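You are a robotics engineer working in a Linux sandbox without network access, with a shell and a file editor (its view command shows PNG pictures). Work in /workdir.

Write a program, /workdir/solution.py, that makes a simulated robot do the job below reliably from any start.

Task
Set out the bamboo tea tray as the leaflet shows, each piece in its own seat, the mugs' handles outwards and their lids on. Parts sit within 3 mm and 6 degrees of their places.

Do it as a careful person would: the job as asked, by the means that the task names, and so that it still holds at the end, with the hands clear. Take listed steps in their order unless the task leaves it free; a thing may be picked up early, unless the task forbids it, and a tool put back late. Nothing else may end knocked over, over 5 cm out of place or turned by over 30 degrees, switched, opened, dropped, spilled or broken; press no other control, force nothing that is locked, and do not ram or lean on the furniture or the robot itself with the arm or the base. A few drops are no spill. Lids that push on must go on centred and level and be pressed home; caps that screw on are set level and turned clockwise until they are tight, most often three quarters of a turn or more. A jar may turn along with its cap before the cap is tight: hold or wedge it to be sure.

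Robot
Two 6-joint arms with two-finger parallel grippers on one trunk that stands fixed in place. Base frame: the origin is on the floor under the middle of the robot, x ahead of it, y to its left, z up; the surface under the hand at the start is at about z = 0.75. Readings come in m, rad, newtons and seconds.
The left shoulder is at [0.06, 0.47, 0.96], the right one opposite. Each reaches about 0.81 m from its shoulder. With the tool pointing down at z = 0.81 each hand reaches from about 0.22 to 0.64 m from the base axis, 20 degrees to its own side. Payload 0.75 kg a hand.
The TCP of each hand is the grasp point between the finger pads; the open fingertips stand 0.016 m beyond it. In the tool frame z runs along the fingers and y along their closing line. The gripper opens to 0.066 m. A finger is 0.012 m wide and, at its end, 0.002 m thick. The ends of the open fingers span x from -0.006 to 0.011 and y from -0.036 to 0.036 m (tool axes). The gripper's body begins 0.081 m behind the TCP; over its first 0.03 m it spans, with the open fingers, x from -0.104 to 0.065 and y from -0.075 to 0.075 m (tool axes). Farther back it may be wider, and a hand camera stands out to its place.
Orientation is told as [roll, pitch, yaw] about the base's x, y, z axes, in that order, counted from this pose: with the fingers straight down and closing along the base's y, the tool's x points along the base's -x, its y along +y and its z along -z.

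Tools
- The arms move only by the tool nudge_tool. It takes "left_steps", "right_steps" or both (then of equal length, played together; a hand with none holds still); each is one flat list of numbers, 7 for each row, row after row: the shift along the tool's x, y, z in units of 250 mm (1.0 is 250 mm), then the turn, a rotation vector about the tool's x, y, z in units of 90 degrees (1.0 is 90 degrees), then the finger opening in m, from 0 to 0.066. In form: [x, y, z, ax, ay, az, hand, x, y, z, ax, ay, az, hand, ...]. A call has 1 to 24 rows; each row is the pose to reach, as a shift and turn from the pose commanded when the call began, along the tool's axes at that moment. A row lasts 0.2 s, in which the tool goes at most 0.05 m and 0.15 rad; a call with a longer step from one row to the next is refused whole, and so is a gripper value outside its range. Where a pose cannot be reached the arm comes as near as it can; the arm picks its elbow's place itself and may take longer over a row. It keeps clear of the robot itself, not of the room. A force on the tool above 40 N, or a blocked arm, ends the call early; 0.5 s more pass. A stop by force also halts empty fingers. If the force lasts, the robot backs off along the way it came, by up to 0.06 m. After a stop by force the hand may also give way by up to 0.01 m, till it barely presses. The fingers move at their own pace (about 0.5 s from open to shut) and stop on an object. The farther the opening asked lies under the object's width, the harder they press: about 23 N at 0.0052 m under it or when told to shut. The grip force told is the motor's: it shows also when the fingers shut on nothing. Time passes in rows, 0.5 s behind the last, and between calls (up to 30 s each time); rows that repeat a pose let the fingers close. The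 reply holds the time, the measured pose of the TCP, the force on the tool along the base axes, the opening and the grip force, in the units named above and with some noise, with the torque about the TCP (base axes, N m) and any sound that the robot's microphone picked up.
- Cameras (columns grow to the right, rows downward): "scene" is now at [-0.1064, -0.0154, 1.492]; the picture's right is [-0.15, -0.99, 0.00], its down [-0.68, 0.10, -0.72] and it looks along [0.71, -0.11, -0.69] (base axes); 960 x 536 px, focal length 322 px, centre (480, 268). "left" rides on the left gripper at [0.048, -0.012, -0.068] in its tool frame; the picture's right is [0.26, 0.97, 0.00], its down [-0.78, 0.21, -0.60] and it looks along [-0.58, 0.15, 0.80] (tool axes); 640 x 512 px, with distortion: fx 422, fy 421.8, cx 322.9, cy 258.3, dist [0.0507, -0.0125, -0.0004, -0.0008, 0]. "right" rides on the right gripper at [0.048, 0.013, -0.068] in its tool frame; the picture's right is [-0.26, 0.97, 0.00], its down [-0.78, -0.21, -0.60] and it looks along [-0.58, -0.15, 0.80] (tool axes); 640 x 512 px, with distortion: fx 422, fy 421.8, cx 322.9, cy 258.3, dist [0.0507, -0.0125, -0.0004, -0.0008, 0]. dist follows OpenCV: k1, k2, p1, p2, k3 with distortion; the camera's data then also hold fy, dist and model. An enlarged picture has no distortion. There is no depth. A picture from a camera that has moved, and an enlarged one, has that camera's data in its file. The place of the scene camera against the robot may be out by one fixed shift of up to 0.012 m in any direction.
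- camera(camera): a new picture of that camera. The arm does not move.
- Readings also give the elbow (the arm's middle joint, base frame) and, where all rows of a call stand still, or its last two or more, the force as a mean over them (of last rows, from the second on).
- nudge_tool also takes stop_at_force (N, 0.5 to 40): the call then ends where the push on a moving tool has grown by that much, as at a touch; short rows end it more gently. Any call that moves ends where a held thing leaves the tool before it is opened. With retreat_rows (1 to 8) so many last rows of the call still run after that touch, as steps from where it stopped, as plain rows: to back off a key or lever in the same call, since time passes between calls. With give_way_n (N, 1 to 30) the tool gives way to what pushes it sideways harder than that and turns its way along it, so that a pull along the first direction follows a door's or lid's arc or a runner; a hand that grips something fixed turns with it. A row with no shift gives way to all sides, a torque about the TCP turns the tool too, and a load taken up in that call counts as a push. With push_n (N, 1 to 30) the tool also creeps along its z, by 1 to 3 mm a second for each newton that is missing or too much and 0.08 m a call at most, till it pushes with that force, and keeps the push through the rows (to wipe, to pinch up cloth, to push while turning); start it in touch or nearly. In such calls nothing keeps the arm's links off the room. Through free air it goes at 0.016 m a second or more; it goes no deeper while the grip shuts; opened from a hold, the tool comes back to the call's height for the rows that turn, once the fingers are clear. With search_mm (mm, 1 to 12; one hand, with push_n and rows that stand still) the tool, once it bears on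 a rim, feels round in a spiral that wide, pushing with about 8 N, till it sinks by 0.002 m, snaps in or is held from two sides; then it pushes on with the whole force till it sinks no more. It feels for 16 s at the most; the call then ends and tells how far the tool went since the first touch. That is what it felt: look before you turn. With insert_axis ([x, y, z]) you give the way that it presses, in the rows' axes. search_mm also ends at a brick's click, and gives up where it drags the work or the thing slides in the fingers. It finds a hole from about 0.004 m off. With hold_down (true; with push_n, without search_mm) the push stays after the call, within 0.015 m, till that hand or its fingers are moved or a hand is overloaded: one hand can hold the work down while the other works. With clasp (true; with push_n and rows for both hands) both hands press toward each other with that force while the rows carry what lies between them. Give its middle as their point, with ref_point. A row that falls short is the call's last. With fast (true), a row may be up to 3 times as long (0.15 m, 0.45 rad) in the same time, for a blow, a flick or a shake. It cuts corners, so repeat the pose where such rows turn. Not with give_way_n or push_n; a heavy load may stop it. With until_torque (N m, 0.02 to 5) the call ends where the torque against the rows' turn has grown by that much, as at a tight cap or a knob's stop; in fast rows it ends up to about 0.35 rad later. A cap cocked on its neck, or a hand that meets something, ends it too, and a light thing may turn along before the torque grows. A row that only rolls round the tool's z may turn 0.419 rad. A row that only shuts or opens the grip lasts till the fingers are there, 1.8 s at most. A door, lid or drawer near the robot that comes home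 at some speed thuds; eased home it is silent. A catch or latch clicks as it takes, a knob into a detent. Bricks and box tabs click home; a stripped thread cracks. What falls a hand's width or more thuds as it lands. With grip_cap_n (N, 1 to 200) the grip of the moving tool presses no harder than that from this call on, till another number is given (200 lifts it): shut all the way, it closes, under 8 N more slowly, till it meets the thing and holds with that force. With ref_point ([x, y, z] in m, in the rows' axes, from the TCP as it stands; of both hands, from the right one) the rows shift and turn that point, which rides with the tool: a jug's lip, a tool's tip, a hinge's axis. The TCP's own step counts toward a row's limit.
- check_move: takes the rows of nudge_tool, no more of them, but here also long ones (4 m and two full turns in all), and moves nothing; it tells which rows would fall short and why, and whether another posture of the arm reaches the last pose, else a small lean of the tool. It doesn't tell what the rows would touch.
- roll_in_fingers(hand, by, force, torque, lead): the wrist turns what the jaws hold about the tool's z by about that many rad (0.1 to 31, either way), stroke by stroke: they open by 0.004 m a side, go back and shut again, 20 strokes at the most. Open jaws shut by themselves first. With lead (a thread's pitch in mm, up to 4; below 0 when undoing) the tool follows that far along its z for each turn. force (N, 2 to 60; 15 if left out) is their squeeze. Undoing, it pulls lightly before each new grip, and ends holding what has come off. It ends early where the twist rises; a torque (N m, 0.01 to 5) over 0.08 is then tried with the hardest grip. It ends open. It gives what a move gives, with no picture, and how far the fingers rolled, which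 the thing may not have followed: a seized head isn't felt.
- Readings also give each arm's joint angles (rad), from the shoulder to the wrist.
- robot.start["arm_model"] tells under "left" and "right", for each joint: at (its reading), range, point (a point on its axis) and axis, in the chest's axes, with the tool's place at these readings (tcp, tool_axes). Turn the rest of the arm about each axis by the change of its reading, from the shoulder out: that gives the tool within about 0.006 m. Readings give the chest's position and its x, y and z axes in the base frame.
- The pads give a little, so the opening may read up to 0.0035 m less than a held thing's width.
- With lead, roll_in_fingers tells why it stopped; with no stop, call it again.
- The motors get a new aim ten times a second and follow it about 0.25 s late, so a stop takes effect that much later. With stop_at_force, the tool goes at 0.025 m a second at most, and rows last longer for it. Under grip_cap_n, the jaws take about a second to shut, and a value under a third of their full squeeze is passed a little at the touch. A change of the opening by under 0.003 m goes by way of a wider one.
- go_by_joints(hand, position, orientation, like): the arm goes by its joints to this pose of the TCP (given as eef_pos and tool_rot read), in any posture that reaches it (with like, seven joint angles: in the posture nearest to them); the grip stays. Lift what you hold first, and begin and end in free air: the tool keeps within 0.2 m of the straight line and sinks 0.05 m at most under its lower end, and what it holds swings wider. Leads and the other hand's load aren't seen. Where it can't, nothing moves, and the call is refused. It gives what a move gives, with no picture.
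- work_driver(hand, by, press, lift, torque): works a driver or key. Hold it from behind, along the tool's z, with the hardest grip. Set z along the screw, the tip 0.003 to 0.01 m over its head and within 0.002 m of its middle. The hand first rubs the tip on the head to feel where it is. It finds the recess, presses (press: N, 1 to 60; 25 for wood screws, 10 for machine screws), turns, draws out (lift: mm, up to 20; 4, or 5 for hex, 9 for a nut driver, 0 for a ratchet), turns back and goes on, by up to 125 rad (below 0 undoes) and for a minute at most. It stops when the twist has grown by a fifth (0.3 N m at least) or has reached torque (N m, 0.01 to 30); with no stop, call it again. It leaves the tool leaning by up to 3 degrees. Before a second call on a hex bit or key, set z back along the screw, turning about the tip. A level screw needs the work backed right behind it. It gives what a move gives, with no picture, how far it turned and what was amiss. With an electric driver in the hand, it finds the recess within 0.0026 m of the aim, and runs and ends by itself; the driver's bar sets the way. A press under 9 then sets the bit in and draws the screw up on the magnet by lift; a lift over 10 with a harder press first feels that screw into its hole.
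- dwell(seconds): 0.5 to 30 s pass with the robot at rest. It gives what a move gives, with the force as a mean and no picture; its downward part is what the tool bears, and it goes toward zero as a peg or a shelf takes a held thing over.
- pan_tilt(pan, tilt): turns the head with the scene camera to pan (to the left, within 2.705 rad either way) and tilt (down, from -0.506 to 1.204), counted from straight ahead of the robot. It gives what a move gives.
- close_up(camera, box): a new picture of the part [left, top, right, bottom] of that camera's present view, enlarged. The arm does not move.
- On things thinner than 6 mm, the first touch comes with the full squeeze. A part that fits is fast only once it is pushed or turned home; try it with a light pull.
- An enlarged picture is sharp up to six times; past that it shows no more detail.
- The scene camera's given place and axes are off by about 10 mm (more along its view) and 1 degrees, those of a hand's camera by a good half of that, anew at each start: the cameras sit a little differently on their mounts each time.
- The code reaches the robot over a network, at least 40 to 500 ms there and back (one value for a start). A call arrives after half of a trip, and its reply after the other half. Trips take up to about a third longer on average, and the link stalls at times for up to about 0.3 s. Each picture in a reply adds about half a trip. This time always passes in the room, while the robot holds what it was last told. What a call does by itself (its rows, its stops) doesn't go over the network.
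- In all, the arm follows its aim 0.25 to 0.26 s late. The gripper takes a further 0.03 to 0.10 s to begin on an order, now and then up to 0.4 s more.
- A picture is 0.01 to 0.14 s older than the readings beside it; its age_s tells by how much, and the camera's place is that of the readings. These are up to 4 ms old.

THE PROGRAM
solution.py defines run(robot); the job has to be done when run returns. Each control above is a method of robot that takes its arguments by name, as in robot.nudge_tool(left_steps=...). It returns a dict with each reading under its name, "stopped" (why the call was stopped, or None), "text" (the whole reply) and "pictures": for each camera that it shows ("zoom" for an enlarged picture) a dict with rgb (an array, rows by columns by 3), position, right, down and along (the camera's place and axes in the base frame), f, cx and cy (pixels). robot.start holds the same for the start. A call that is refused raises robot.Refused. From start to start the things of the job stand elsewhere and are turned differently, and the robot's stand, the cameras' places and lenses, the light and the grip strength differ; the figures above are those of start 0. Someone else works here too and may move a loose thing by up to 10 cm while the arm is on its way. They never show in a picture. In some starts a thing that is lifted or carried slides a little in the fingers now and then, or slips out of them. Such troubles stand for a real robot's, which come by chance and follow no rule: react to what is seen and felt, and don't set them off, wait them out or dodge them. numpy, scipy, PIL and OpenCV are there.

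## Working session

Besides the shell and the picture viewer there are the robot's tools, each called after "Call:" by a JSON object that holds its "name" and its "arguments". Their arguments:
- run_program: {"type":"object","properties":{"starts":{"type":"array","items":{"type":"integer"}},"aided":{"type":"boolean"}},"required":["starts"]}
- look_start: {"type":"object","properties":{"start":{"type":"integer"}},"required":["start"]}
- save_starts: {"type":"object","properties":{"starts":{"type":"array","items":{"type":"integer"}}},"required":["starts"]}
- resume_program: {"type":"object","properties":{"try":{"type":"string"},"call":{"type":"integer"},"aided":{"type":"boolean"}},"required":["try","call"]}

Start 0 reads:
time: 0.0
left_eef_pos: [0.2725, 0.1006, 1.0786]
left_tool_rot: [0.01, 0.005, -0.002]
left_wrist_force: [0.4, -0.5, -0.2]
left_torque: [-0.02, 0.01, -0.01]
left_width: 0.066
left_grip_force: 0.0
left_joint angles: [1.049, 0.248, 0.0, 1.182, 0.0, 1.724, 1.047]
left_elbow: [0.1232, 0.3571, 1.2353]
right_eef_pos: [0.328, -0.1335, 1.0211]
right_tool_rot: [-0.009, 0.006, 0.002]
right_wrist_force: [-0.2, 0.5, -0.1]
right_torque: [-0.03, 0.02, -0.01]
right_width: 0.0658
right_grip_force: 0.1
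right_joint angles: [0.899, 0.251, 0.0, 1.368, 0.0, 1.532, 0.895]
right_elbow: [0.1445, -0.3655, 1.2333]
chest position: [0.0001, -0.0, 0.9598]
chest axes: [[1.0, 0.0, 0.0], [0.0, 1.0, 0.0], [0.0, 0.0, 1.0]]
head pan, tilt: [-0.152, 0.764]
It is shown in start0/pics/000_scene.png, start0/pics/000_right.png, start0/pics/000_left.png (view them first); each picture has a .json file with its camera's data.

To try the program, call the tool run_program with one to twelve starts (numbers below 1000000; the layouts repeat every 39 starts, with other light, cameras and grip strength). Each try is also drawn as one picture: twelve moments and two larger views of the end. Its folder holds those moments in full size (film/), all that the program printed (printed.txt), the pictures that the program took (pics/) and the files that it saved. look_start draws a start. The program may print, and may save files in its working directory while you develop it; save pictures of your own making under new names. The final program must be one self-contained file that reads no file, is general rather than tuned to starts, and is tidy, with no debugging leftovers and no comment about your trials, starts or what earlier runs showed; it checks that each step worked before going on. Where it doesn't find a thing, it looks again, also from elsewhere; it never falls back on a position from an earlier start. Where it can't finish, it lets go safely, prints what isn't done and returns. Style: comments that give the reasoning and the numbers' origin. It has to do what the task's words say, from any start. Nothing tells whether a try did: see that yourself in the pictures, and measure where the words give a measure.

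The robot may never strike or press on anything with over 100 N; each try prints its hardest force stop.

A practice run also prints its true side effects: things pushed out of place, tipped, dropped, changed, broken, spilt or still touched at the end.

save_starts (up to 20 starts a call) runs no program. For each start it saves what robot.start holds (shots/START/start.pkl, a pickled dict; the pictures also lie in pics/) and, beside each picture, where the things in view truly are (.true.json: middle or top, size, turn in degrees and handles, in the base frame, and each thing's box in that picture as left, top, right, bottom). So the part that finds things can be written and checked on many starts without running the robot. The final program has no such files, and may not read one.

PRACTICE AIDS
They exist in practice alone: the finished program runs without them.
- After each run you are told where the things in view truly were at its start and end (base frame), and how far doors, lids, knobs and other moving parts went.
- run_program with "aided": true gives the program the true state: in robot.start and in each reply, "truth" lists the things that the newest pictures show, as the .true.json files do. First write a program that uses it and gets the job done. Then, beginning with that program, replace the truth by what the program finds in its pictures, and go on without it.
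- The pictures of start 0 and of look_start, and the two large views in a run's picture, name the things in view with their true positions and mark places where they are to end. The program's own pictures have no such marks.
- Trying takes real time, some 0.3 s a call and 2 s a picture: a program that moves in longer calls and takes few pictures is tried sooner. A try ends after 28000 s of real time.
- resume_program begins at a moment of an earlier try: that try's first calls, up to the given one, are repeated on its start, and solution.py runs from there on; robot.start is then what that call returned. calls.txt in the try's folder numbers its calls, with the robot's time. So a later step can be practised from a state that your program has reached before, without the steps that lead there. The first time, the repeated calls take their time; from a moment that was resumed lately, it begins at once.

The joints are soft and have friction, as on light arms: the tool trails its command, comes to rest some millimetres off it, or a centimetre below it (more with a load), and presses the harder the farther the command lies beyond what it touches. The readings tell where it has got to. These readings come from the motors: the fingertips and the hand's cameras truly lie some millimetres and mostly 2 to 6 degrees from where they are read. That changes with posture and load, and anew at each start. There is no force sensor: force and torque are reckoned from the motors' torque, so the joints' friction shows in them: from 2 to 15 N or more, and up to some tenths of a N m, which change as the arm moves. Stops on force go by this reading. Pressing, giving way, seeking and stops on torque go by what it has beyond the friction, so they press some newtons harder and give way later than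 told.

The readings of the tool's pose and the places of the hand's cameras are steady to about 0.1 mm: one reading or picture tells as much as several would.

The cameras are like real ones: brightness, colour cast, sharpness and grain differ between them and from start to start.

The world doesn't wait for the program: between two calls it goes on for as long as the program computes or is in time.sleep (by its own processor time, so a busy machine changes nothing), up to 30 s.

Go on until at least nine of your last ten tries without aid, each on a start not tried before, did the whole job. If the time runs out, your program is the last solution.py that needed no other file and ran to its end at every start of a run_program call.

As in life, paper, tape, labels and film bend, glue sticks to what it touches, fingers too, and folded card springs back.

```bash
cd /workdir; ls -laR . | head -50; cat start0/pics/*.json; nproc; free -g; python3 -c "import sys,numpy,scipy,cv2,PIL;print(sys.version,numpy.__version__,scipy.__version__,cv2.__version__,PIL.__version__)"; pip list 2>/dev/null
```

```text
.:
total 16
drwxr-xr-x  4 agent agent 4096 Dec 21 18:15 .
drwxr-xr-x 22 root  root  4096 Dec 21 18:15 ..
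drwxr-xr-x  2 agent agent 4096 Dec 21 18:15 pics
drwxr-xr-x  3 agent agent 4096 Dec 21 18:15 start0

./pics:
total 8
drwxr-xr-x 2 agent agent 4096 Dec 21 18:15 .
drwxr-xr-x 4 agent agent 4096 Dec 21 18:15 ..

./start0:
total 12
drwxr-xr-x 3 agent agent 4096 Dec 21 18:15 .
drwxr-xr-x 4 agent agent 4096 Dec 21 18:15 ..
drwxr-xr-x 2 agent agent 4096 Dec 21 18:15 pics

./start0/pics:
total 1388
drwxr-xr-x 2 agent agent   4096 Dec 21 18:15 .
drwxr-xr-x 3 agent agent   4096 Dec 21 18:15 ..
-rw-r--r-- 1 agent agent    277 Jan  1  1970 000_left.json
-rw-r--r-- 1 agent agent 371382 Jan  1  1970 000_left.png
-rw-r--r-- 1 agent agent    281 Jan  1  1970 000_right.json
-rw-r--r-- 1 agent agent 376762 Jan  1  1970 000_right.png
-rw-r--r-- 1 agent agent    200 Jan  1  1970 000_scene.json
-rw-r--r-- 1 agent agent 649503 Jan  1  1970 000_scene.png
{"position": [0.2258, 0.0874, 1.1468], "right": [-0.2548, 0.9669, 0.0105], "down": [0.7801, 0.1992, 0.5931], "along": [0.5714, 0.1594, -0.805], "f": 422.0, "cx": 322.9, "cy": 258.3, "fy": 421.8, "dist": [0.0507, -0.0125, -0.0004, -0.0008, 0], "model": "radial", "age_s": 0.034}{"position": [0.2804, -0.1209, 1.0882], "right": [0.2541, 0.9671, -0.0101], "down": [0.7805, -0.1989, 0.5927], "along": [0.5713, -0.1585, -0.8053], "f": 422.0, "cx": 322.9, "cy": 258.3, "fy": 421.8, "dist": [0.0507, -0.0125, -0.0004, -0.0008, 0], "model": "radial", "age_s": 0.039}{"position": [-0.1064, -0.0154, 1.492], "right": [-0.1509, -0.9885, 0.0], "down": [-0.6843, 0.1045, -0.7217], "along": [0.7134, -0.1089, -0.6922], "f": 322.2, "cx": 480.0, "cy": 268.0, "age_s": 0.037}2
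               total        used        free      shared  buff/cache   available
Mem:               3           0           3           0           0           3
Swap:              0           0           0
3.13.15 (main, Aug  5 2026, 12:25:43) [GCC 15.3.0] 2.3.5 1.16.1 4.12.0 12.3.0
```

View /workdir/start0/pics/000_scene.png

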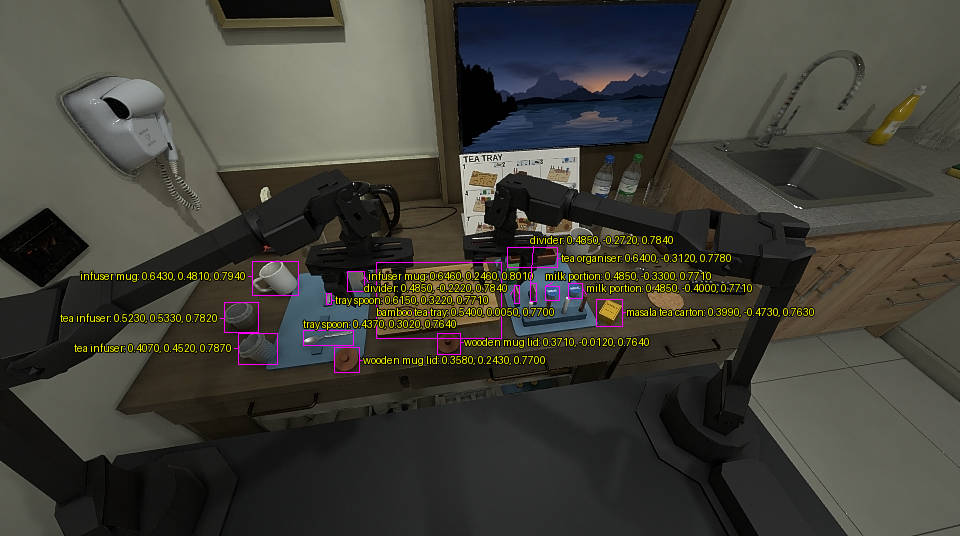

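View /workdir/start0/pics/000_right.png

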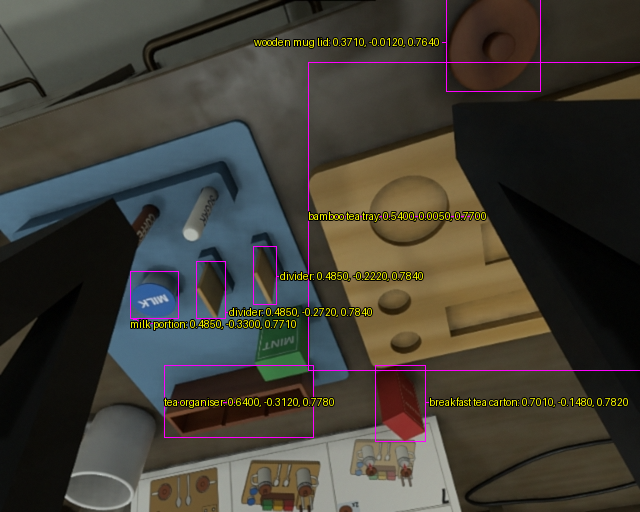

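View /workdir/start0/pics/000_left.png

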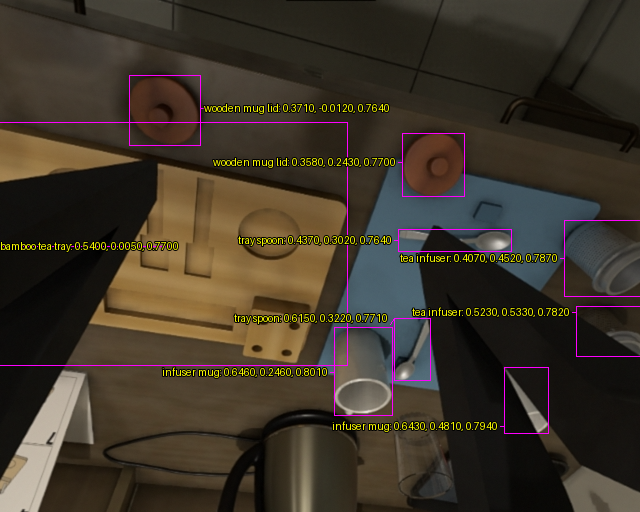

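Call:
{"name": "save_starts", "arguments": {"starts": [0,1,2,3,4,5,6,7,8,9,10,11,12,13,14,15,16,17,18,19]}}

```text
shots/0: start.pkl, pics/000_scene.true.json, pics/000_right.true.json, pics/000_left.true.json
shots/1: start.pkl, pics/000_scene.true.json, pics/000_right.true.json, pics/000_left.true.json
shots/2: start.pkl, pics/000_scene.true.json, pics/000_right.true.json, pics/000_left.true.json
shots/3: start.pkl, pics/000_scene.true.json, pics/000_right.true.json, pics/000_left.true.json
shots/4: start.pkl, pics/000_scene.true.json, pics/000_right.true.json, pics/000_left.true.json
shots/5: start.pkl, pics/000_scene.true.json, pics/000_right.true.json, pics/000_left.true.json
shots/6: start.pkl, pics/000_scene.true.json, pics/000_right.true.json, pics/000_left.true.json
shots/7: start.pkl, pics/000_scene.true.json, pics/000_right.true.json, pics/000_left.true.json
shots/8: start.pkl, pics/000_scene.true.json, pics/000_right.true.json, pics/000_left.true.json
shots/9: start.pkl, pics/000_scene.true.json, pics/000_right.true.json, pics/000_left.true.json
shots/10: start.pkl, pics/000_scene.true.json, pics/000_right.true.json, pics/000_left.true.json
shots/11: start.pkl, pics/000_scene.true.json, pics/000_right.true.json, pics/000_left.true.json
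shots/12: start.pkl, pics/000_scene.true.json, pics/000_right.true.json, pics/000_left.true.json
shots/13: start.pkl, pics/000_scene.true.json, pics/000_right.true.json, pics/000_left.true.json
shots/14: start.pkl, pics/000_scene.true.json, pics/000_right.true.json, pics/000_left.true.json
shots/15: start.pkl, pics/000_scene.true.json, pics/000_right.true.json, pics/000_left.true.json
shots/16: start.pkl, pics/000_scene.true.json, pics/000_right.true.json, pics/000_left.true.json
shots/17: start.pkl, pics/000_scene.true.json, pics/000_right.true.json, pics/000_left.true.json
shots/18: start.pkl, pics/000_scene.true.json, pics/000_right.true.json, pics/000_left.true.json
shots/19: start.pkl, pics/000_scene.true.json, pics/000_right.true.json, pics/000_left.true.json
```

```bash
cd /workdir; ls -R shots | head -30; cat shots/0/pics/*scene.true.json; python3 -c "
import pickle
d=pickle.load(open('shots/0/start.pkl','rb'))
for k,v in d.items():
    if k!='pictures': print(k,':',v)
print({k:list(v) for k,v in d['pictures'].items()})
"
```

```text
shots:
0
1
10
11
12
13
14
15
16
17
18
19
2
3
4
5
6
7
8
9

shots/0:
pics
start.pkl

shots/0/pics:
000_left.json
000_left.png
000_left.true.json
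{"time_s": 0.0, "things": [{"name": "bamboo tea tray", "centre": [0.54, 0.005, 0.77], "size": [0.34, 0.24, 0.04], "yaw": -90.0, "tilt": 0, "foot_top_z": [0.75, 0.79], "box": [376, 262, 501, 338]}, {"name": "infuser mug", "centre": [0.643, 0.481, 0.794], "size": [0.1, 0.066, 0.085], "yaw": 110.0, "tilt": 10, "foot_top_z": [0.741, 0.846], "box": [252, 261, 298, 295]}, {"name": "tea infuser", "centre": [0.523, 0.533, 0.782], "size": [0.066, 0.063, 0.064], "yaw": 150.0, "tilt": 0, "foot_top_z": [0.75, 0.814], "box": [224, 302, 258, 332]}, {"name": "wooden mug lid", "centre": [0.358, 0.243, 0.77], "size": [0.06, 0.06, 0.028], "yaw": 158.0, "tilt": 20, "foot_top_z": [0.744, 0.797], "box": [334, 347, 359, 372]}, {"name": "tray spoon", "centre": [0.437, 0.302, 0.764], "size": [0.026, 0.124, 0.012], "yaw": 9.0, "tilt": 0, "foot_top_z": [0.758, 0.769], "box": [303, 330, 353, 345]}, {"name": "infuser mug", "centre": [0.646, 0.246, 0.801], "size": [0.1, 0.066, 0.085], "yaw": 0.0, "tilt": 0, "foot_top_z": [0.758, 0.843], "box": [347, 271, 364, 291]}, {"name": "tea infuser", "centre": [0.407, 0.452, 0.787], "size": [0.066, 0.063, 0.064], "yaw": 39.0, "tilt": 19, "foot_top_z": [0.742, 0.832], "box": [238, 333, 277, 364]}, {"name": "wooden mug lid", "centre": [0.371, -0.012, 0.764], "size": [0.06, 0.06, 0.028], "yaw": -171.0, "tilt": 0, "foot_top_z": [0.75, 0.778], "box": [437, 333, 460, 354]}, {"name": "tray spoon", "centre": [0.615, 0.322, 0.771], "size": [0.026, 0.124, 0.012], "yaw": -90.0, "tilt": 0, "foot_top_z": [0.765, 0.776], "box": [326, 293, 331, 304]}, {"name": "tea organiser", "centre": [0.64, -0.312, 0.778], "size": [0.154, 0.042, 0.04], "yaw": -90.0, "tilt": 0, "foot_top_z": [0.758, 0.798], "box": [507, 247, 557, 267]}, {"name": "divider", "centre": [0.485, -0.222, 0.784],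 "size": [0.004, 0.034, 0.052], "yaw": -90.0, "tilt": 0, "foot_top_z": [0.758, 0.81], "box": [514, 285, 519, 303]}, {"name": "milk portion", "centre": [0.485, -0.33, 0.771], "size": [0.039, 0.039, 0.026], "yaw": -90.0, "tilt": 0, "foot_top_z": [0.758, 0.784], "box": [545, 286, 559, 300]}, {"name": "divider", "centre": [0.485, -0.272, 0.784], "size": [0.004, 0.034, 0.052], "yaw": -90.0, "tilt": 0, "foot_top_z": [0.758, 0.81], "box": [530, 283, 536, 301]}, {"name": "milk portion", "centre": [0.485, -0.4, 0.771], "size": [0.039, 0.039, 0.026], "yaw": -90.0, "tilt": 0, "foot_top_z": [0.758, 0.784], "box": [568, 283, 582, 298]}, {"name": "breakfast tea carton", "centre": [0.701, -0.148, 0.782], "size": [0.043, 0.027, 0.064], "yaw": 21.0, "tilt": 0, "foot_top_z": [0.75, 0.814]}, {"name": "masala tea carton", "centre": [0.399, -0.473, 0.763], "size": [0.043, 0.027, 0.064], "yaw": -136.0, "tilt": 90, "foot_top_z": [0.75, 0.777], "box": [596, 299, 622, 326]}]}stopped : None
text : time: 0.0
left_eef_pos: [0.2725, 0.1006, 1.0786]
left_tool_rot: [0.01, 0.005, -0.002]
left_wrist_force: [0.4, -0.5, -0.2]
left_torque: [-0.02, 0.01, -0.01]
left_width: 0.066
left_grip_force: 0.0
left_joint angles: [1.049, 0.248, 0.0, 1.182, 0.0, 1.724, 1.047]
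left_elbow: [0.1232, 0.3571, 1.2353]
right_eef_pos: [0.328, -0.1335, 1.0211]
right_tool_rot: [-0.009, 0.006, 0.002]
right_wrist_force: [-0.2, 0.5, -0.1]
right_torque: [-0.03, 0.02, -0.01]
right_width: 0.0658
right_grip_force: 0.1
right_joint angles: [0.899, 0.251, 0.0, 1.368, 0.0, 1.532, 0.895]
right_elbow: [0.1445, -0.3655, 1.2333]
chest position: [0.0001, -0.0, 0.9598]
chest axes: [[1.0, 0.0, 0.0], [0.0, 1.0, 0.0], [0.0, 0.0, 1.0]]
head pan, tilt: [-0.152, 0.764]
time : 0.0
left_eef_pos : [0.2725, 0.1006, 1.0786]
left_tool_rot : [0.01, 0.005, -0.002]
left_wrist_force : [0.4, -0.5, -0.2]
left_torque : [-0.02, 0.01, -0.01]
left_width : 0.066
left_grip_force : 0.0
left_joint angles : [1.049, 0.248, 0.0, 1.182, 0.0, 1.724, 1.047]
left_elbow : [0.1232, 0.3571, 1.2353]
right_eef_pos : [0.328, -0.1335, 1.0211]
right_tool_rot : [-0.009, 0.006, 0.002]
right_wrist_force : [-0.2, 0.5, -0.1]
right_torque : [-0.03, 0.02, -0.01]
right_width : 0.0658
right_grip_force : 0.1
right_joint angles : [0.899, 0.251, 0.0, 1.368, 0.0, 1.532, 0.895]
right_elbow : [0.1445, -0.3655, 1.2333]
chest position : [0.0001, -0.0, 0.9598]
chest axes : [[1.0, 0.0, 0.0], [0.0, 1.0, 0.0], [0.0, 0.0, 1.0]]
head pan, tilt : [-0.152, 0.764]
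arm_model : {'left': {'at': [1.04912, 0.24801, 0.0, 1.18159, 0.00087, 1.72369, 1.04685], 'range': [[-3.05433, 3.05433], [-1.81514, 1.22173], [0.0, 0.0], [0.03491, 3.10669], [-3.05433, 3.05433], [-1.8326, 2.19911], [-3.05433, 3.05433]], 'point': [[0.06, 0.47, -0.0481], [0.06, 0.47, 0.0], [0.06, 0.47, 0.0], [0.1255, 0.3561, 0.2762], [0.2242, 0.1844, 0.3043], [0.2735, 0.0986, 0.3184], [0.2728, 0.0996, 0.2137]], 'axis': [[0.0, 0.0, -1.0], [0.867, 0.4984, 0.0], [0.0, 0.0, 0.0], [0.867, 0.4984, 0.0], [-0.4934, 0.8583, -0.1407], [0.867, 0.4983, -0.0008], [0.0065, -0.0097, 0.9999]], 'slides': [False, False, False, False, False, False, False], 'tcp': [0.2723, 0.1005, 0.1187], 'tool_axes': [[-1.0, 0.0016, 0.0057], [0.0016, 1.0, 0.0097], [-0.0057, 0.0097, -0.9999]]}, 'right': {'at': [0.8985, 0.25185, 0.0, 1.36869, 0.00035, 1.5317, 0.89588], 'range': [[-3.05433, 3.05433], [-1.81514, 1.22173], [0.0, 0.0], [0.03491, 3.10669], [-3.05433, 3.05433], [-1.8326, 2.19911], [-3.05433, 3.05433]], 'point': [[0.06, -0.47, -0.048], [0.06, -0.47, 0.0], [0.06, -0.47, 0.0], [0.1425, -0.3664, 0.2757], [0.2668, -0.2101, 0.2658], [0.329, -0.132, 0.2608], [0.3283, -0.1328, 0.1561]], 'axis': [[0.0, 0.0, 1.0], [-0.7824, 0.6227, 0.0], [0.0, 0.0, 0.0], [-0.7824, 0.6227, 0.0], [0.622, 0.7815, -0.0496], [-0.7824, 0.6227, 0.0003], [-0.0068, -0.0081, -0.9999]], 'slides': [False, False, False, False, False, False, False], 'tcp': [0.3278, -0.1336, 0.0611], 'tool_axes': [[-1.0, -0.0018, 0.006], [-0.0019, 1.0, -0.0081], [-0.006, -0.0081, -0.9999]]}}
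{'scene': ['position', 'right', 'down', 'along', 'f', 'cx', 'cy', 'age_s', 'rgb'], 'right': ['position', 'right', 'down', 'along', 'f', 'cx', 'cy', 'fy', 'dist', 'model', 'age_s', 'rgb'], 'left': ['position', 'right', 'down', 'along', 'f', 'cx', 'cy', 'fy', 'dist', 'model', 'age_s', 'rgb']}
```

```bash
cd /workdir; cat > solution.py <<'E'
import numpy as np
def run(robot):
    print(robot.start.get('truth'))
    # move arms aside
    r = robot.nudge_tool(left_steps=sum([[0,0.03*i*1.0/0.25*0.5,-0.004*i/0.25,0,0,0,0.066] for i in range(1,25)],[]),
                         right_steps=sum([[0,-0.03*i/0.25*0.6,-0.004*i/0.25,0,0,0,0.066] for i in range(1,25)],[]))
    print(r['text'], list(r['pictures']))
    r = robot.camera(camera='scene')
    print(r['text'], list(r['pictures']))
    r = robot.close_up(camera='scene', box=[440,135,600,255])
    print(r['text'], {k:v for k,v in r['pictures']['zoom'].items() if k!='rgb'}, r['pictures']['zoom']['rgb'].shape)
    r = robot.close_up(camera='scene', box=[360,240,520,360])
    r = robot.close_up(camera='scene', box=[490,230,650,350])
    r = robot.close_up(camera='scene', box=[215,250,385,380])
    print([m for m in dir(robot) if not m.startswith('_')])
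E
```

```text
(no output)
```

Call:
{"name": "run_program", "arguments": {"starts": [0], "aided": true}}

```text
start 0: the program ran to its end; ended at 7 s after 6 calls; force stops 0; side effects: none; picture: runs/002_start0/film.png
truly, at the start (base frame, m): bamboo tea tray middle [0.54, 0.005, 0.77], turned -90.0 degrees; infuser mug middle [0.643, 0.481, 0.794], turned 110.0 degrees; tea infuser middle [0.523, 0.533, 0.782], turned 150.0 degrees; wooden mug lid middle [0.358, 0.243, 0.77], turned 158.0 degrees; tray spoon middle [0.437, 0.302, 0.764], turned 9.0 degrees; infuser mug middle [0.646, 0.246, 0.801], turned 0.0 degrees; tea infuser middle [0.407, 0.452, 0.787], turned 39.0 degrees; wooden mug lid middle [0.371, -0.012, 0.764], turned -171.0 degrees; tray spoon middle [0.615, 0.322, 0.771], turned -90.0 degrees; tea organiser middle [0.64, -0.312, 0.778], turned -90.0 degrees; divider middle [0.485, -0.222, 0.784], turned -90.0 degrees; milk portion middle [0.485, -0.33, 0.771], turned -90.0 degrees; divider middle [0.485, -0.272, 0.784], turned -90.0 degrees; milk portion middle [0.485, -0.4, 0.771], turned -90.0 degrees; breakfast tea carton middle [0.701, -0.148, 0.782], turned 21.0 degrees; masala tea carton middle [0.399, -0.473, 0.763], turned -136.0 degrees
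truly, at the end (base frame, m): bamboo tea tray middle [0.54, 0.005, 0.77], turned -90.0 degrees; infuser mug middle [0.643, 0.481, 0.794], turned 110.0 degrees; tea infuser middle [0.523, 0.533, 0.782], turned 150.0 degrees; wooden mug lid middle [0.358, 0.243, 0.77], turned 158.0 degrees; tray spoon middle [0.437, 0.302, 0.764], turned 9.0 degrees; infuser mug middle [0.646, 0.246, 0.801], turned 0.0 degrees; tea infuser middle [0.407, 0.452, 0.787], turned 39.0 degrees; wooden mug lid middle [0.371, -0.012, 0.764], turned -171.0 degrees; tray spoon middle [0.615, 0.322, 0.771], turned -90.0 degrees; tea organiser middle [0.64, -0.312, 0.778], turned -90.0 degrees; divider middle [0.485, -0.222, 0.784], turned -90.0 degrees; milk portion middle [0.485, -0.33, 0.771], turned -90.0 degrees; divider middle [0.485, -0.272, 0.784], turned -90.0 degrees; milk portion middle [0.485, -0.4, 0.771], turned -90.0 degrees; breakfast tea carton middle [0.701, -0.148, 0.782], turned 21.0 degrees; masala tea carton middle [0.399, -0.473, 0.763], turned -136.0 degrees
 'wooden mug lid', 'centre': [0.371, -0.012, 0.764], 'size': [0.06, 0.06, 0.028], 'yaw': -171.0, 'tilt': 0, 'foot_top_z': [0.75, 0.778]}, {'name': 'tray spoon', 'centre': [0.615, 0.322, 0.771], 'size': [0.026, 0.124, 0.012], 'yaw': -90.0, 'tilt': 0, 'foot_top_z': [0.765, 0.776]}, {'name': 'tea organiser', 'centre': [0.64, -0.312, 0.778], 'size': [0.154, 0.042, 0.04], 'yaw': -90.0, 'tilt': 0, 'foot_top_z': [0.758, 0.798]}, {'name': 'divider', 'centre': [0.485, -0.222, 0.784], 'size': [0.004, 0.034, 0.052], 'yaw': -90.0, 'tilt': 0, 'foot_top_z': [0.758, 0.81]}, {'name': 'milk portion', 'centre': [0.485, -0.33, 0.771], 'size': [0.039, 0.039, 0.026], 'yaw': -90.0, 'tilt': 0, 'foot_top_z': [0.758, 0.784]}, {'name': 'divider',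 'centre': [0.485, -0.272, 0.784], 'size': [0.004, 0.034, 0.052], 'yaw': -90.0, 'tilt': 0, 'foot_top_z': [0.758, 0.81]}, {'name': 'milk portion', 'centre': [0.485, -0.4, 0.771], 'size': [0.039, 0.039, 0.026], 'yaw': -90.0, 'tilt': 0, 'foot_top_z': [0.758, 0.784]}, {'name': 'breakfast tea carton', 'centre': [0.701, -0.148, 0.782], 'size': [0.043, 0.027, 0.064], 'yaw': 21.0, 'tilt': 0, 'foot_top_z': [0.75, 0.814]}, {'name': 'masala tea carton', 'centre': [0.399, -0.473, 0.763], 'size': [0.043, 0.027, 0.064], 'yaw': -136.0, 'tilt': 90, 'foot_top_z': [0.75, 0.777]}]
time: 5.5
left_eef_pos: [0.2757, 0.462, 1.1728]
left_tool_rot: [-0.007, 0.021, -0.002]
left_wrist_force: [1.3, -0.6, -3.9]
left_torque: [0.04, -0.17, 0.03]
left_width: 0.066
left_grip_force: 0.1
left_joint angles: [0.03, -0.387, 0.0, 1.574, 0.007, 1.976, 0.031]
left_elbow: [0.0018, 0.472, 1.2611]
right_eef_pos: [0.3261, -0.564, 1.1157]
right_tool_rot: [0.009, 0.002, 0.0]
right_wrist_force: [-5.7, 2.3, -5.8]
right_torque: [-0.09, -0.21, -0.02]
right_width: 0.0658
right_grip_force: 0.1
right_joint angles: [-0.344, -0.237, 0.0, 1.641, 0.007, 1.744, -0.346]
right_elbow: [0.0482, -0.4663, 1.2677]
left joints allow a turn about the tool's z of: [2.967, -2.967]
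right joints allow a turn about the tool's z of: [3.316, -2.618]
chest position: [0.0001, -0.0, 0.9598]
chest axes: [[1.0, 0.0, 0.0], [0.0, 1.0, 0.0], [0.0, 0.0, 1.0]]
head pan, tilt: [-0.152, 0.764] []
taken ['scene']
4.47 times; it has an f, cx and cy of its own {'position': array([-0.1064, -0.0154,  1.492 ]), 'right': array([-0.1509, -0.9885,  0.    ]), 'down': array([-0.6843,  0.1045, -0.7217]), 'along': array([ 0.7134, -0.1089, -0.6922]), 'f': 1439.2, 'cx': 301.3, 'cy': 594.1, 'age_s': 0.031} (536, 960, 3)
['Refused', 'start']
```

```bash
cd /workdir; ls -R runs; cat runs/002_start0/calls.txt; head -c 600 runs/002_start0/printed.txt
```

```text
runs:
002_start0

runs/002_start0:
calls.txt
film
film.png
pics
printed.txt
solution.py

runs/002_start0/film:
00_0s.png
01_0s.png
02_6s.png
03_6s.png
04_6s.png
05_6s.png
06_6s.png
07_6s.png
08_6s.png
09_6s.png
10_7s.png
11_7s.png

runs/002_start0/pics:
000_left.json
000_left.png
000_right.json
000_right.png
000_scene.json
000_scene.png
003_scene.json
003_scene.png
004_zoom.json
004_zoom.png
005_zoom.json
005_zoom.png
006_zoom.json
006_zoom.png
007_zoom.json
007_zoom.png
1 5.5 s nudge_tool
2 5.6 s camera
3 6.0 s close_up
4 6.2 s close_up
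5 6.6 s close_up
6 6.9 s close_up
[{'name': 'bamboo tea tray', 'centre': [0.54, 0.005, 0.77], 'size': [0.34, 0.24, 0.04], 'yaw': -90.0, 'tilt': 0, 'foot_top_z': [0.75, 0.79]}, {'name': 'infuser mug', 'centre': [0.643, 0.481, 0.794], 'size': [0.1, 0.066, 0.085], 'yaw': 110.0, 'tilt': 10, 'foot_top_z': [0.741, 0.846]}, {'name': 'tea infuser', 'centre': [0.523, 0.533, 0.782], 'size': [0.066, 0.063, 0.064], 'yaw': 150.0, 'tilt': 0, 'foot_top_z': [0.75, 0.814]}, {'name': 'wooden mug lid', 'centre': [0.358, 0.243, 0.77], 'size': [0.06, 0.06, 0.028], 'yaw': 158.0, 'tilt': 20, 'foot_top_z': [0.744, 0.797]}, {'name': 'tray spoon', 'cen
```

View /workdir/runs/002_start0/film.png

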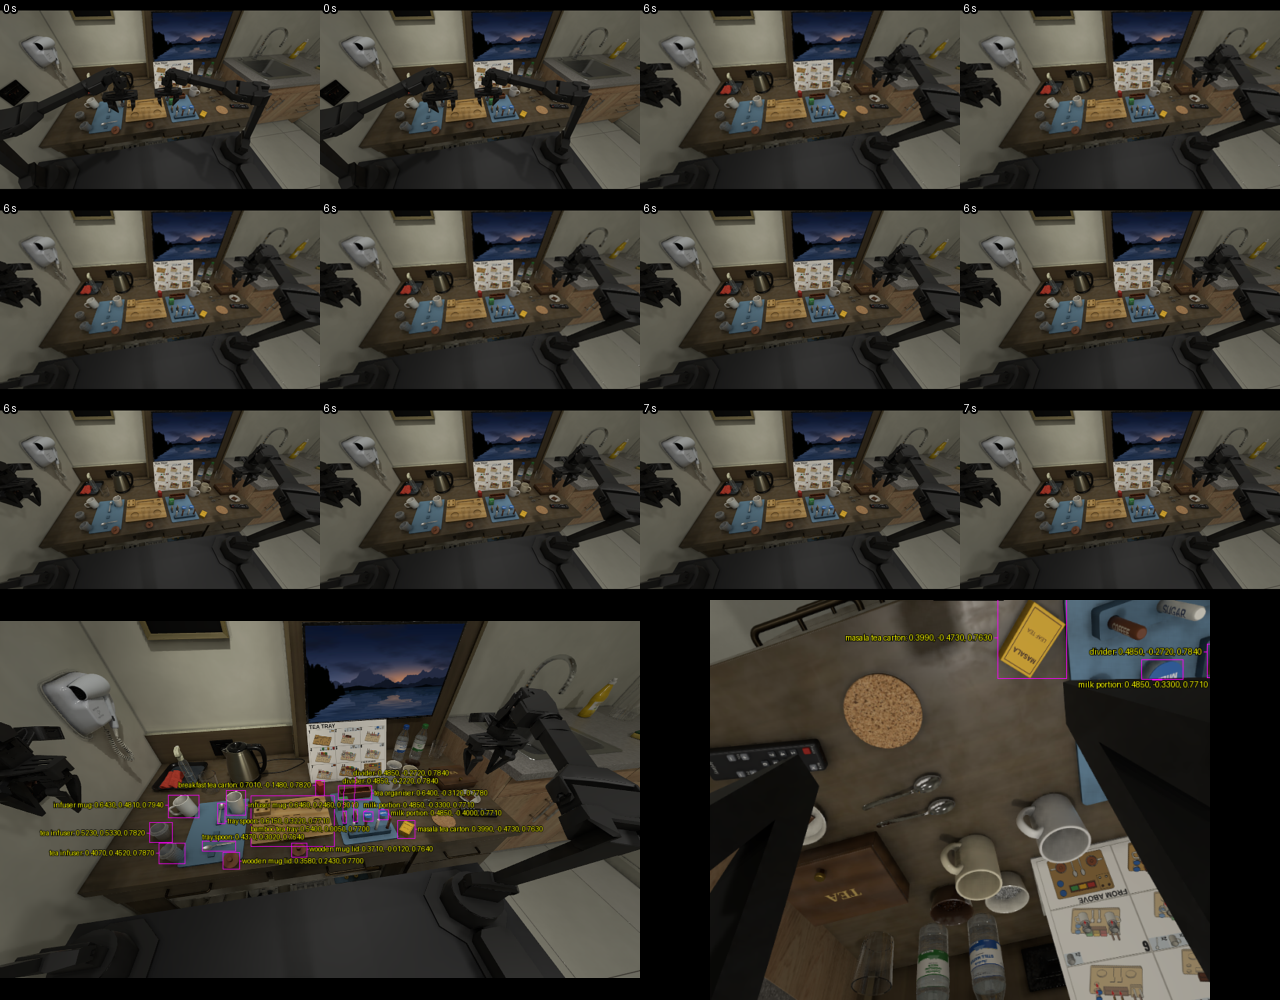

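View /workdir/runs/002_start0/pics/004_zoom.png

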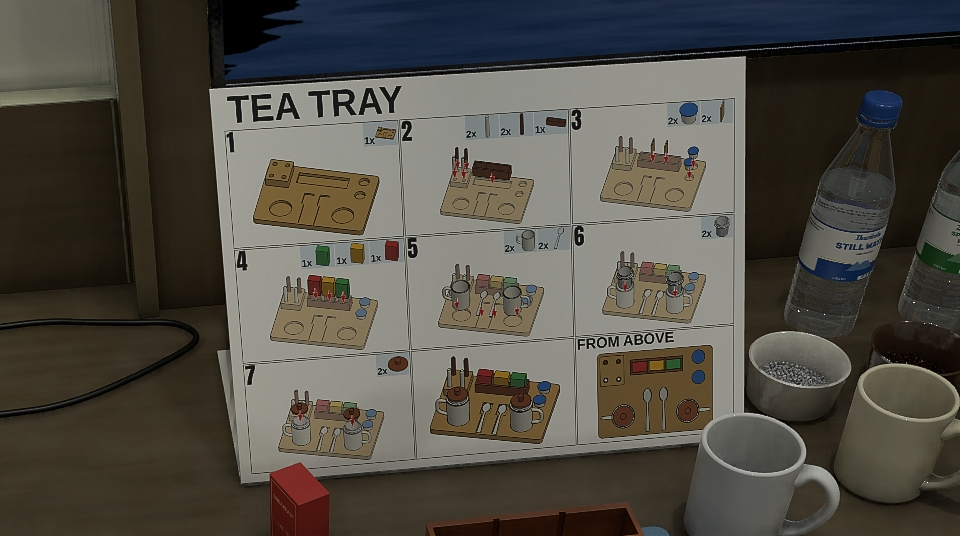

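View /workdir/runs/002_start0/pics/005_zoom.png

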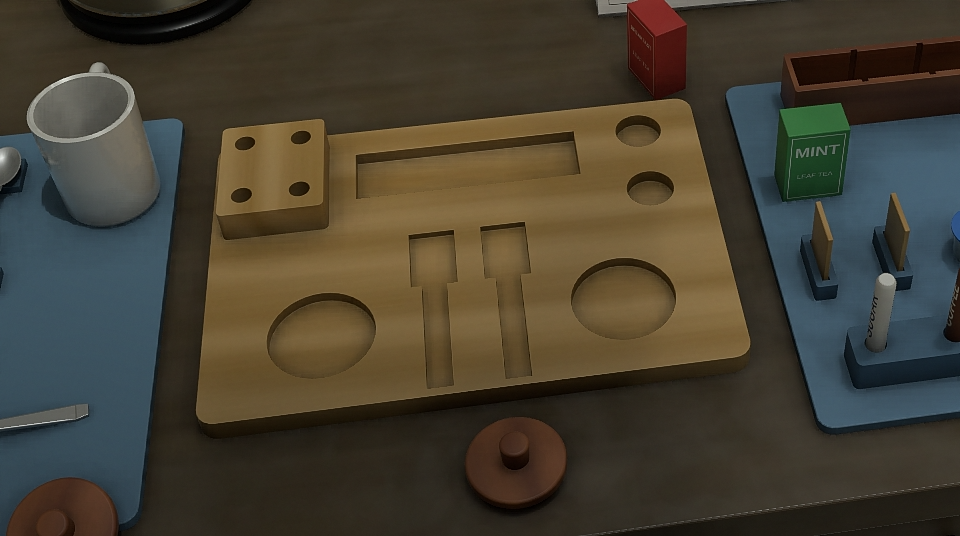

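View /workdir/runs/002_start0/pics/006_zoom.png

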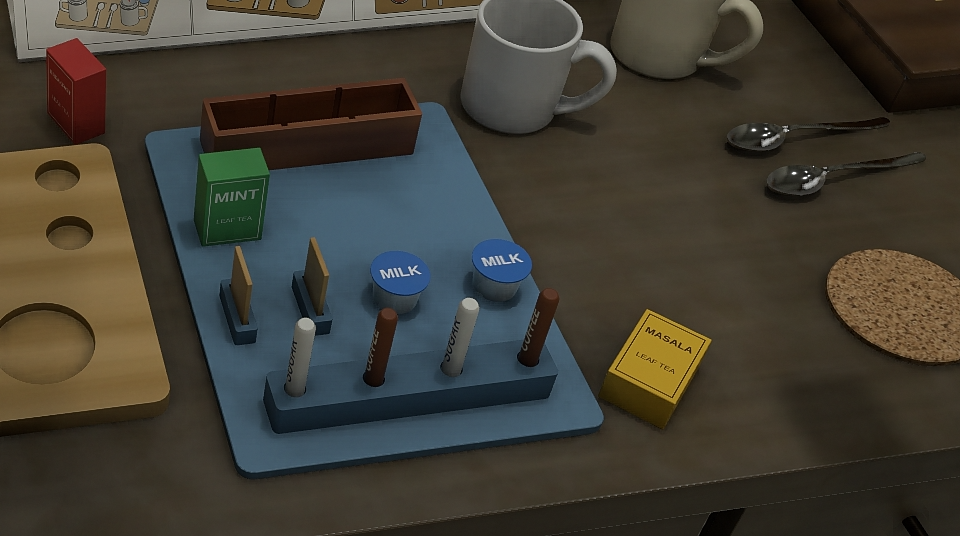

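View /workdir/runs/002_start0/pics/007_zoom.png

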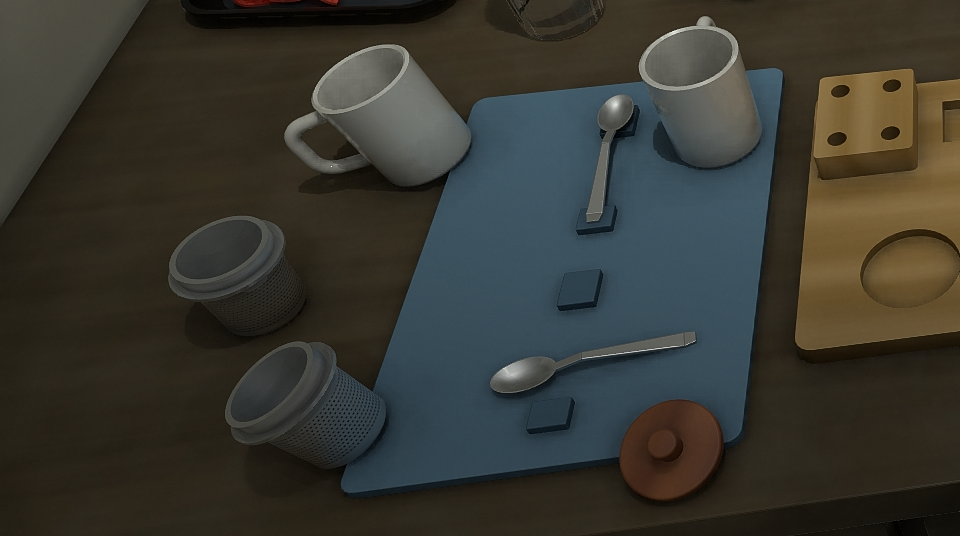

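```bash
cd /workdir; python3 -c "
import json
for s in range(20):
    T={}
    for c in ['scene']:
        d=json.load(open(f'shots/{s}/pics/000_{c}.true.json'))
        print('start',s,[k for k in d if k!='things'])
        for t in d['things']:
            print('   ',t['name'][:12].ljust(12),t['centre'],t['yaw'],t['tilt'], {k:v for k,v in t.items() if k not in ('name','centre','yaw','tilt','size','box','foot_top_z')} or '')
" | head -130
```

```text
start 0 ['time_s']
    bamboo tea t [0.54, 0.005, 0.77] -90.0 0 
    infuser mug  [0.643, 0.481, 0.794] 110.0 10 
    tea infuser  [0.523, 0.533, 0.782] 150.0 0 
    wooden mug l [0.358, 0.243, 0.77] 158.0 20 
    tray spoon   [0.437, 0.302, 0.764] 9.0 0 
    infuser mug  [0.646, 0.246, 0.801] 0.0 0 
    tea infuser  [0.407, 0.452, 0.787] 39.0 19 
    wooden mug l [0.371, -0.012, 0.764] -171.0 0 
    tray spoon   [0.615, 0.322, 0.771] -90.0 0 
    tea organise [0.64, -0.312, 0.778] -90.0 0 
    divider      [0.485, -0.222, 0.784] -90.0 0 
    milk portion [0.485, -0.33, 0.771] -90.0 0 
    divider      [0.485, -0.272, 0.784] -90.0 0 
    milk portion [0.485, -0.4, 0.771] -90.0 0 
    breakfast te [0.701, -0.148, 0.782] 21.0 0 
    masala tea c [0.399, -0.473, 0.763] -136.0 90 
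start 1 ['time_s']
    bamboo tea t [0.44, -0.095, 0.77] -90.0 0 
    infuser mug  [0.575, 0.363, 0.793] -44.0 0 
    tea infuser  [0.345, 0.14, 0.79] 92.0 0 
    wooden mug l [0.259, 0.05, 0.764] 169.0 0 
    tray spoon   [0.303, 0.23, 0.765] -114.0 1 
    infuser mug  [0.627, 0.135, 0.797] -107.0 10 
    tea infuser  [0.475, 0.165, 0.79] -13.0 0 
    wooden mug l [0.251, 0.318, 0.769] 175.0 14 
    tray spoon   [0.507, 0.232, 0.771] 88.0 0 
    tea organise [0.54, -0.412, 0.778] -90.0 0 
    divider      [0.385, -0.322, 0.784] -90.0 0 
    milk portion [0.385, -0.43, 0.771] -90.0 0 
    divider      [0.385, -0.372, 0.784] -90.0 0 
    milk portion [0.307, -0.592, 0.763] 6.0 0 
    breakfast te [0.465, -0.412, 0.79] -90.0 0 
    masala tea c [0.465, -0.49, 0.79] -90.0 0 
start 2 ['time_s']
    bamboo tea t [0.44, -0.045, 0.77] -90.0 0 
    infuser mug  [0.552, 0.428, 0.793] -165.0 0 
    tea infuser  [0.436, 0.192, 0.79] 170.0 0 
    wooden mug l [0.274, 0.374, 0.772] 15.0 0 
    tray spoon   [0.355, 0.272, 0.771] -90.0 0 
    infuser mug  [0.548, 0.192, 0.801] 90.0 0 
    tea infuser  [0.419, 0.434, 0.782] -5.0 0 
    wooden mug l [0.325, 0.196, 0.772] -90.0 0 
    tray spoon   [0.548, 0.339, 0.764] 98.0 0 
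    tea organise [0.54, -0.362, 0.778] -90.0 0 
    divider      [0.385, -0.272, 0.784] -90.0 0 
    milk portion [0.238, -0.105, 0.763] 81.0 0 
    divider      [0.385, -0.322, 0.784] -90.0 0 
    milk portion [0.294, -0.54, 0.763] -146.0 0 
    breakfast te [0.465, -0.362, 0.79] -90.0 0 
    masala tea c [0.465, -0.44, 0.79] -90.0 0 
start 3 ['time_s']
    bamboo tea t [0.49, -0.095, 0.77] -90.0 0 
    infuser mug  [0.621, 0.321, 0.801] 75.0 0 
    tea infuser  [0.484, 0.404, 0.782] 86.0 0 
    wooden mug l [0.3, 0.329, 0.769] 13.0 14 
    tray spoon   [0.305, 0.065, 0.756] -159.0 0 
    infuser mug  [0.596, 0.146, 0.801] 0.0 0 
    tea infuser  [0.358, 0.184, 0.79] 79.0 0 
    wooden mug l [0.405, 0.286, 0.772] -68.0 0 
    tray spoon   [0.5, 0.26, 0.768] -176.0 4 
    tea organise [0.59, -0.412, 0.778] -90.0 0 
    divider      [0.435, -0.322, 0.784] -90.0 0 
    milk portion [0.341, -0.592, 0.763] -120.0 0 
    divider      [0.435, -0.372, 0.784] -90.0 0 
    milk portion [0.435, -0.5, 0.771] -90.0 0 
    breakfast te [0.666, -0.185, 0.782] 56.0 0 
    masala tea c [0.515, -0.49, 0.79] -90.0 0 
start 4 ['time_s']
    bamboo tea t [0.49, -0.095, 0.77] -90.0 0 
    infuser mug  [0.592, 0.362, 0.797] -35.0 9 
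    tea infuser  [0.464, 0.359, 0.786] 12.0 13 
    wooden mug l [0.308, 0.311, 0.77] -89.0 20 
    tray spoon   [0.378, 0.172, 0.764] -4.0 0 
    infuser mug  [0.596, 0.146, 0.801] 0.0 0 
    tea infuser  [0.443, 0.127, 0.79] 89.0 0 
    wooden mug l [0.306, 0.138, 0.77] 20.0 18 
    tray spoon   [0.629, 0.243, 0.761] 81.0 4 
    tea organise [0.59, -0.412, 0.778] -90.0 0 
    divider      [0.435, -0.322, 0.784] -90.0 0 
    milk portion [0.435, -0.43, 0.771] -90.0 0 
    divider      [0.435, -0.372, 0.784] -90.0 0 
    milk portion [0.355, -0.591, 0.763] -85.0 0 
    breakfast te [0.671, -0.25, 0.782] -50.0 0 
    masala tea c [0.515, -0.49, 0.79] -90.0 0 
start 5 ['time_s']
    bamboo tea t [0.59, 0.105, 0.77] -90.0 0 
    infuser mug  [0.708, 0.521, 0.801] 110.0 0 
    tea infuser  [0.598, 0.567, 0.782] 170.0 0 
    wooden mug l [0.449, 0.549, 0.77] -64.0 17 
    tray spoon   [0.463, 0.391, 0.766] 61.0 33 
    infuser mug  [0.696, 0.346, 0.801] 0.0 0 
    tea infuser  [0.399, 0.223, 0.782] 47.0 0 
    wooden mug l [0.411, 0.119, 0.764] -42.0 0 
    tray spoon   [0.665, 0.422, 0.771] -90.0 0 
    tea organise [0.69, -0.212, 0.778] -90.0 0 
    divider      [0.535, -0.122, 0.784] -90.0 0 
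    milk portion [0.535, -0.23, 0.771] -90.0 0 
    divider      [0.535, -0.172, 0.784] -90.0 0 
    milk portion [0.45, -0.341, 0.768] 11.0 24 
    breakfast te [0.615, -0.212, 0.79] -90.0 0 
    masala tea c [0.615, -0.29, 0.79] -90.0 0 
start 6 ['time_s']
    bamboo tea t [0.49, 0.105, 0.77] -90.0 0 
    infuser mug  [0.549, 0.452, 0.801] -97.0 0 
    tea infuser  [0.556, 0.584, 0.782] -179.0 0 
    wooden mug l [0.322, 0.502, 0.772] -128.0 0 
    tray spoon   [0.465, 0.539, 0.761] -173.0 5 
    infuser mug  [0.596, 0.346, 0.801] 0.0 0 
    tea infuser  [0.477, 0.346, 0.79] -90.0 0 
    wooden mug l [0.316, 0.16, 0.764] -7.0 0 
    tray spoon   [0.681, 0.362, 0.756] -175.0 0 
    tea organise [0.59, -0.212, 0.778] -90.0 0 
    divider      [0.435, -0.122, 0.784] -90.0 0 
    milk portion [0.325, -0.395, 0.763] -94.0 0 
    divider      [0.435, -0.172, 0.784] -90.0 0 
    milk portion [0.435, -0.3, 0.771] -90.0 0 
    breakfast te [0.515, -0.212, 0.79] -90.0 0 
    masala tea c [0.515, -0.29, 0.79] -90.0 0 
start 7 ['time_s']
    bamboo tea t [0.54, 0.005, 0.77] -90.0 0 
    infuser mug  [0.651, 0.457, 0.795] -111.0 4 
    tea infuser  [0.534, 0.521, 0.782] 76.0 0 
    wooden mug l [0.373, 0.413, 0.772] -69.0 0 
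    tray spoon   [0.455, 0.322, 0.771] -90.0 0 
    infuser mug  [0.646, 0.246, 0.801] 0.0 0 
    tea infuser  [0.527, 0.246, 0.79] -90.0 0 
    wooden mug l [0.374, 0.254, 0.772] -52.0 0 
    tray spoon   [0.685, 0.333, 0.76] -110.0 8 
    tea organise [0.64, -0.312, 0.778] -90.0 0 Exception ignored on flushing sys.stdout:
BrokenPipeError: [Errno 32] Broken pipe
```

```bash
cd /workdir; mkdir -p tmp; python3 -c "
import pickle,cv2,numpy as np
ims=[]
for s in range(20):
    d=pickle.load(open(f'shots/{s}/start.pkl','rb'))
    p=d['pictures']['scene']
    print(s,p['position'],round(p['f']),d['head pan, tilt'],d['left_eef_pos'],d['right_eef_pos'],d['chest position'],d['chest axes'][0])
    im=p['rgb'][110:420,180:760].copy()
    cv2.putText(im,str(s),(5,20),0,0.7,(255,255,0),2)
    ims.append(im)
for k in range(2):
    cv2.imwrite(f'tmp/m{k}.png',np.vstack([np.hstack(ims[k*9+i*3:k*9+i*3+3]) for i in range(3)])[...,::-1])
"
```

```text
0 [-0.1064 -0.0154  1.492 ] 322 [-0.152, 0.764] [0.2725, 0.1006, 1.0786] [0.328, -0.1335, 1.0211] [0.0001, -0.0, 0.9598] [1.0, 0.0, 0.0]
1 [-0.1086 -0.0173  1.4891] 367 [-0.175, 0.794] [0.3522, 0.0376, 1.0152] [0.3506, -0.2278, 1.0094] [0.0, 0.0001, 0.96] [1.0, -0.0002, 0.0]
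2 [-0.1091  0.0032  1.4862] 408 [0.033, 0.822] [0.3341, 0.1185, 0.9933] [0.2656, -0.1155, 1.0717] [-0.0, -0.0, 0.96] [1.0, 0.0, 0.0]
3 [-0.1031 -0.0114  1.4966] 333 [-0.11, 0.719] [0.3487, 0.0615, 1.0311] [0.464, -0.3522, 0.9867] [0.0, 0.0, 0.9598] [1.0, 0.0, 0.0]
4 [-0.1239 -0.0134  1.4699] 377 [-0.161, 1.002] [0.2891, 0.0201, 1.0369] [0.408, -0.3477, 1.0059] [-0.0002, -0.0, 0.96] [1.0, -0.0002, 0.0]
5 [-0.1164  0.0076  1.4771] 443 [0.084, 0.918] [0.3023, 0.185, 1.0904] [0.3463, -0.0736, 1.028] [0.0, -0.0001, 0.96] [1.0, -0.0002, 0.0]
6 [-0.1127 -0.006   1.4814] 356 [-0.065, 0.871] [0.3427, 0.2404, 1.0966] [0.3434, -0.0868, 1.0068] [-0.0001, -0.0, 0.96] [1.0, -0.0002, 0.0]
7 [-0.1199 -0.0072  1.4731] 388 [-0.082, 0.963] [0.2727, 0.0993, 1.0763] [0.3632, -0.2066, 1.0016] [-0.0, 0.0, 0.9601] [1.0, -0.0002, 0.0]
8 [-0.1094 -0.0052  1.4858] 388 [-0.052, 0.827] [0.273, 0.0992, 1.0573] [0.3211, -0.1486, 1.0077] [-0.0002, 0.0002, 0.9601] [1.0, -0.0002, 0.0]
9 [-0.1275  0.0164  1.467 ] 331 [0.202, 1.037] [0.2758, 0.0899, 1.0809] [0.3033, -0.1829, 1.0755] [0.0001, -0.0001, 0.96] [1.0, -0.0002, 0.0]
10 [-0.109  -0.0023  1.4863] 388 [-0.024, 0.822] [0.3531, 0.2245, 1.0563] [0.3524, -0.0281, 0.9639] [-0.0001, -0.0001, 0.9601] [1.0, -0.0002, 0.0]
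11 [-0.1268 -0.0019  1.4661] 383 [-0.024, 1.047] [0.3258, 0.1383, 0.9894] [0.3161, -0.1594, 1.0696] [0.0, -0.0, 0.9602] [1.0, -0.0002, 0.0]
12 [-0.1292  0.0243  1.4672] 431 [0.302, 1.033] [0.3354, 0.3456, 1.0138] [0.352, -0.0336, 0.9644] [-0.0, 0.0001, 0.9599] [1.0, -0.0002, 0.0]
13 [-0.1126 -0.028   1.4869] 394 [-0.288, 0.815] [0.3467, 0.071, 0.9929] [0.3396, -0.2445, 1.0322] [-0.0001, -0.0, 0.9599] [1.0, 0.0, 0.0]
14 [-0.1136 -0.0137  1.4813] 343 [-0.145, 0.873] [0.348, 0.0644, 0.9971] [0.3762, -0.2318, 1.0219] [0.0002, -0.0001, 0.9601] [1.0, -0.0002, 0.0]
15 [-0.1271 -0.0104  1.4665] 382 [-0.129, 1.042] [0.3484, 0.063, 1.0244] [0.3604, -0.2125, 1.065] [-0.0001, 0.0001, 0.96] [1.0, -0.0002, 0.0]
16 [-0.1117  0.0065  1.4828] 444 [0.068, 0.857] [0.406, 0.2316, 1.0164] [0.2675, -0.1117, 1.0799] [-0.0, 0.0, 0.9599] [1.0, -0.0002, 0.0]
17 [-0.1074 -0.0125  1.4897] 363 [-0.126, 0.787] [0.3342, 0.1177, 1.0208] [0.3702, -0.1948, 1.0127] [-0.0001, -0.0003, 0.9599] [1.0, -0.0002, 0.0]
18 [-0.1153 -0.0106  1.4787] 344 [-0.115, 0.901] [0.2753, 0.0926, 1.0696] [0.3742, -0.1863, 1.0036] [0.0001, -0.0001, 0.9598] [1.0, -0.0002, 0.0]
19 [-0.1223 -0.0179  1.4722] 390 [-0.209, 0.974] [0.3475, 0.0676, 1.0228] [0.4259, -0.31, 1.0008] [-0.0, -0.0001, 0.9599] [1.0, -0.0002, 0.0]
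```

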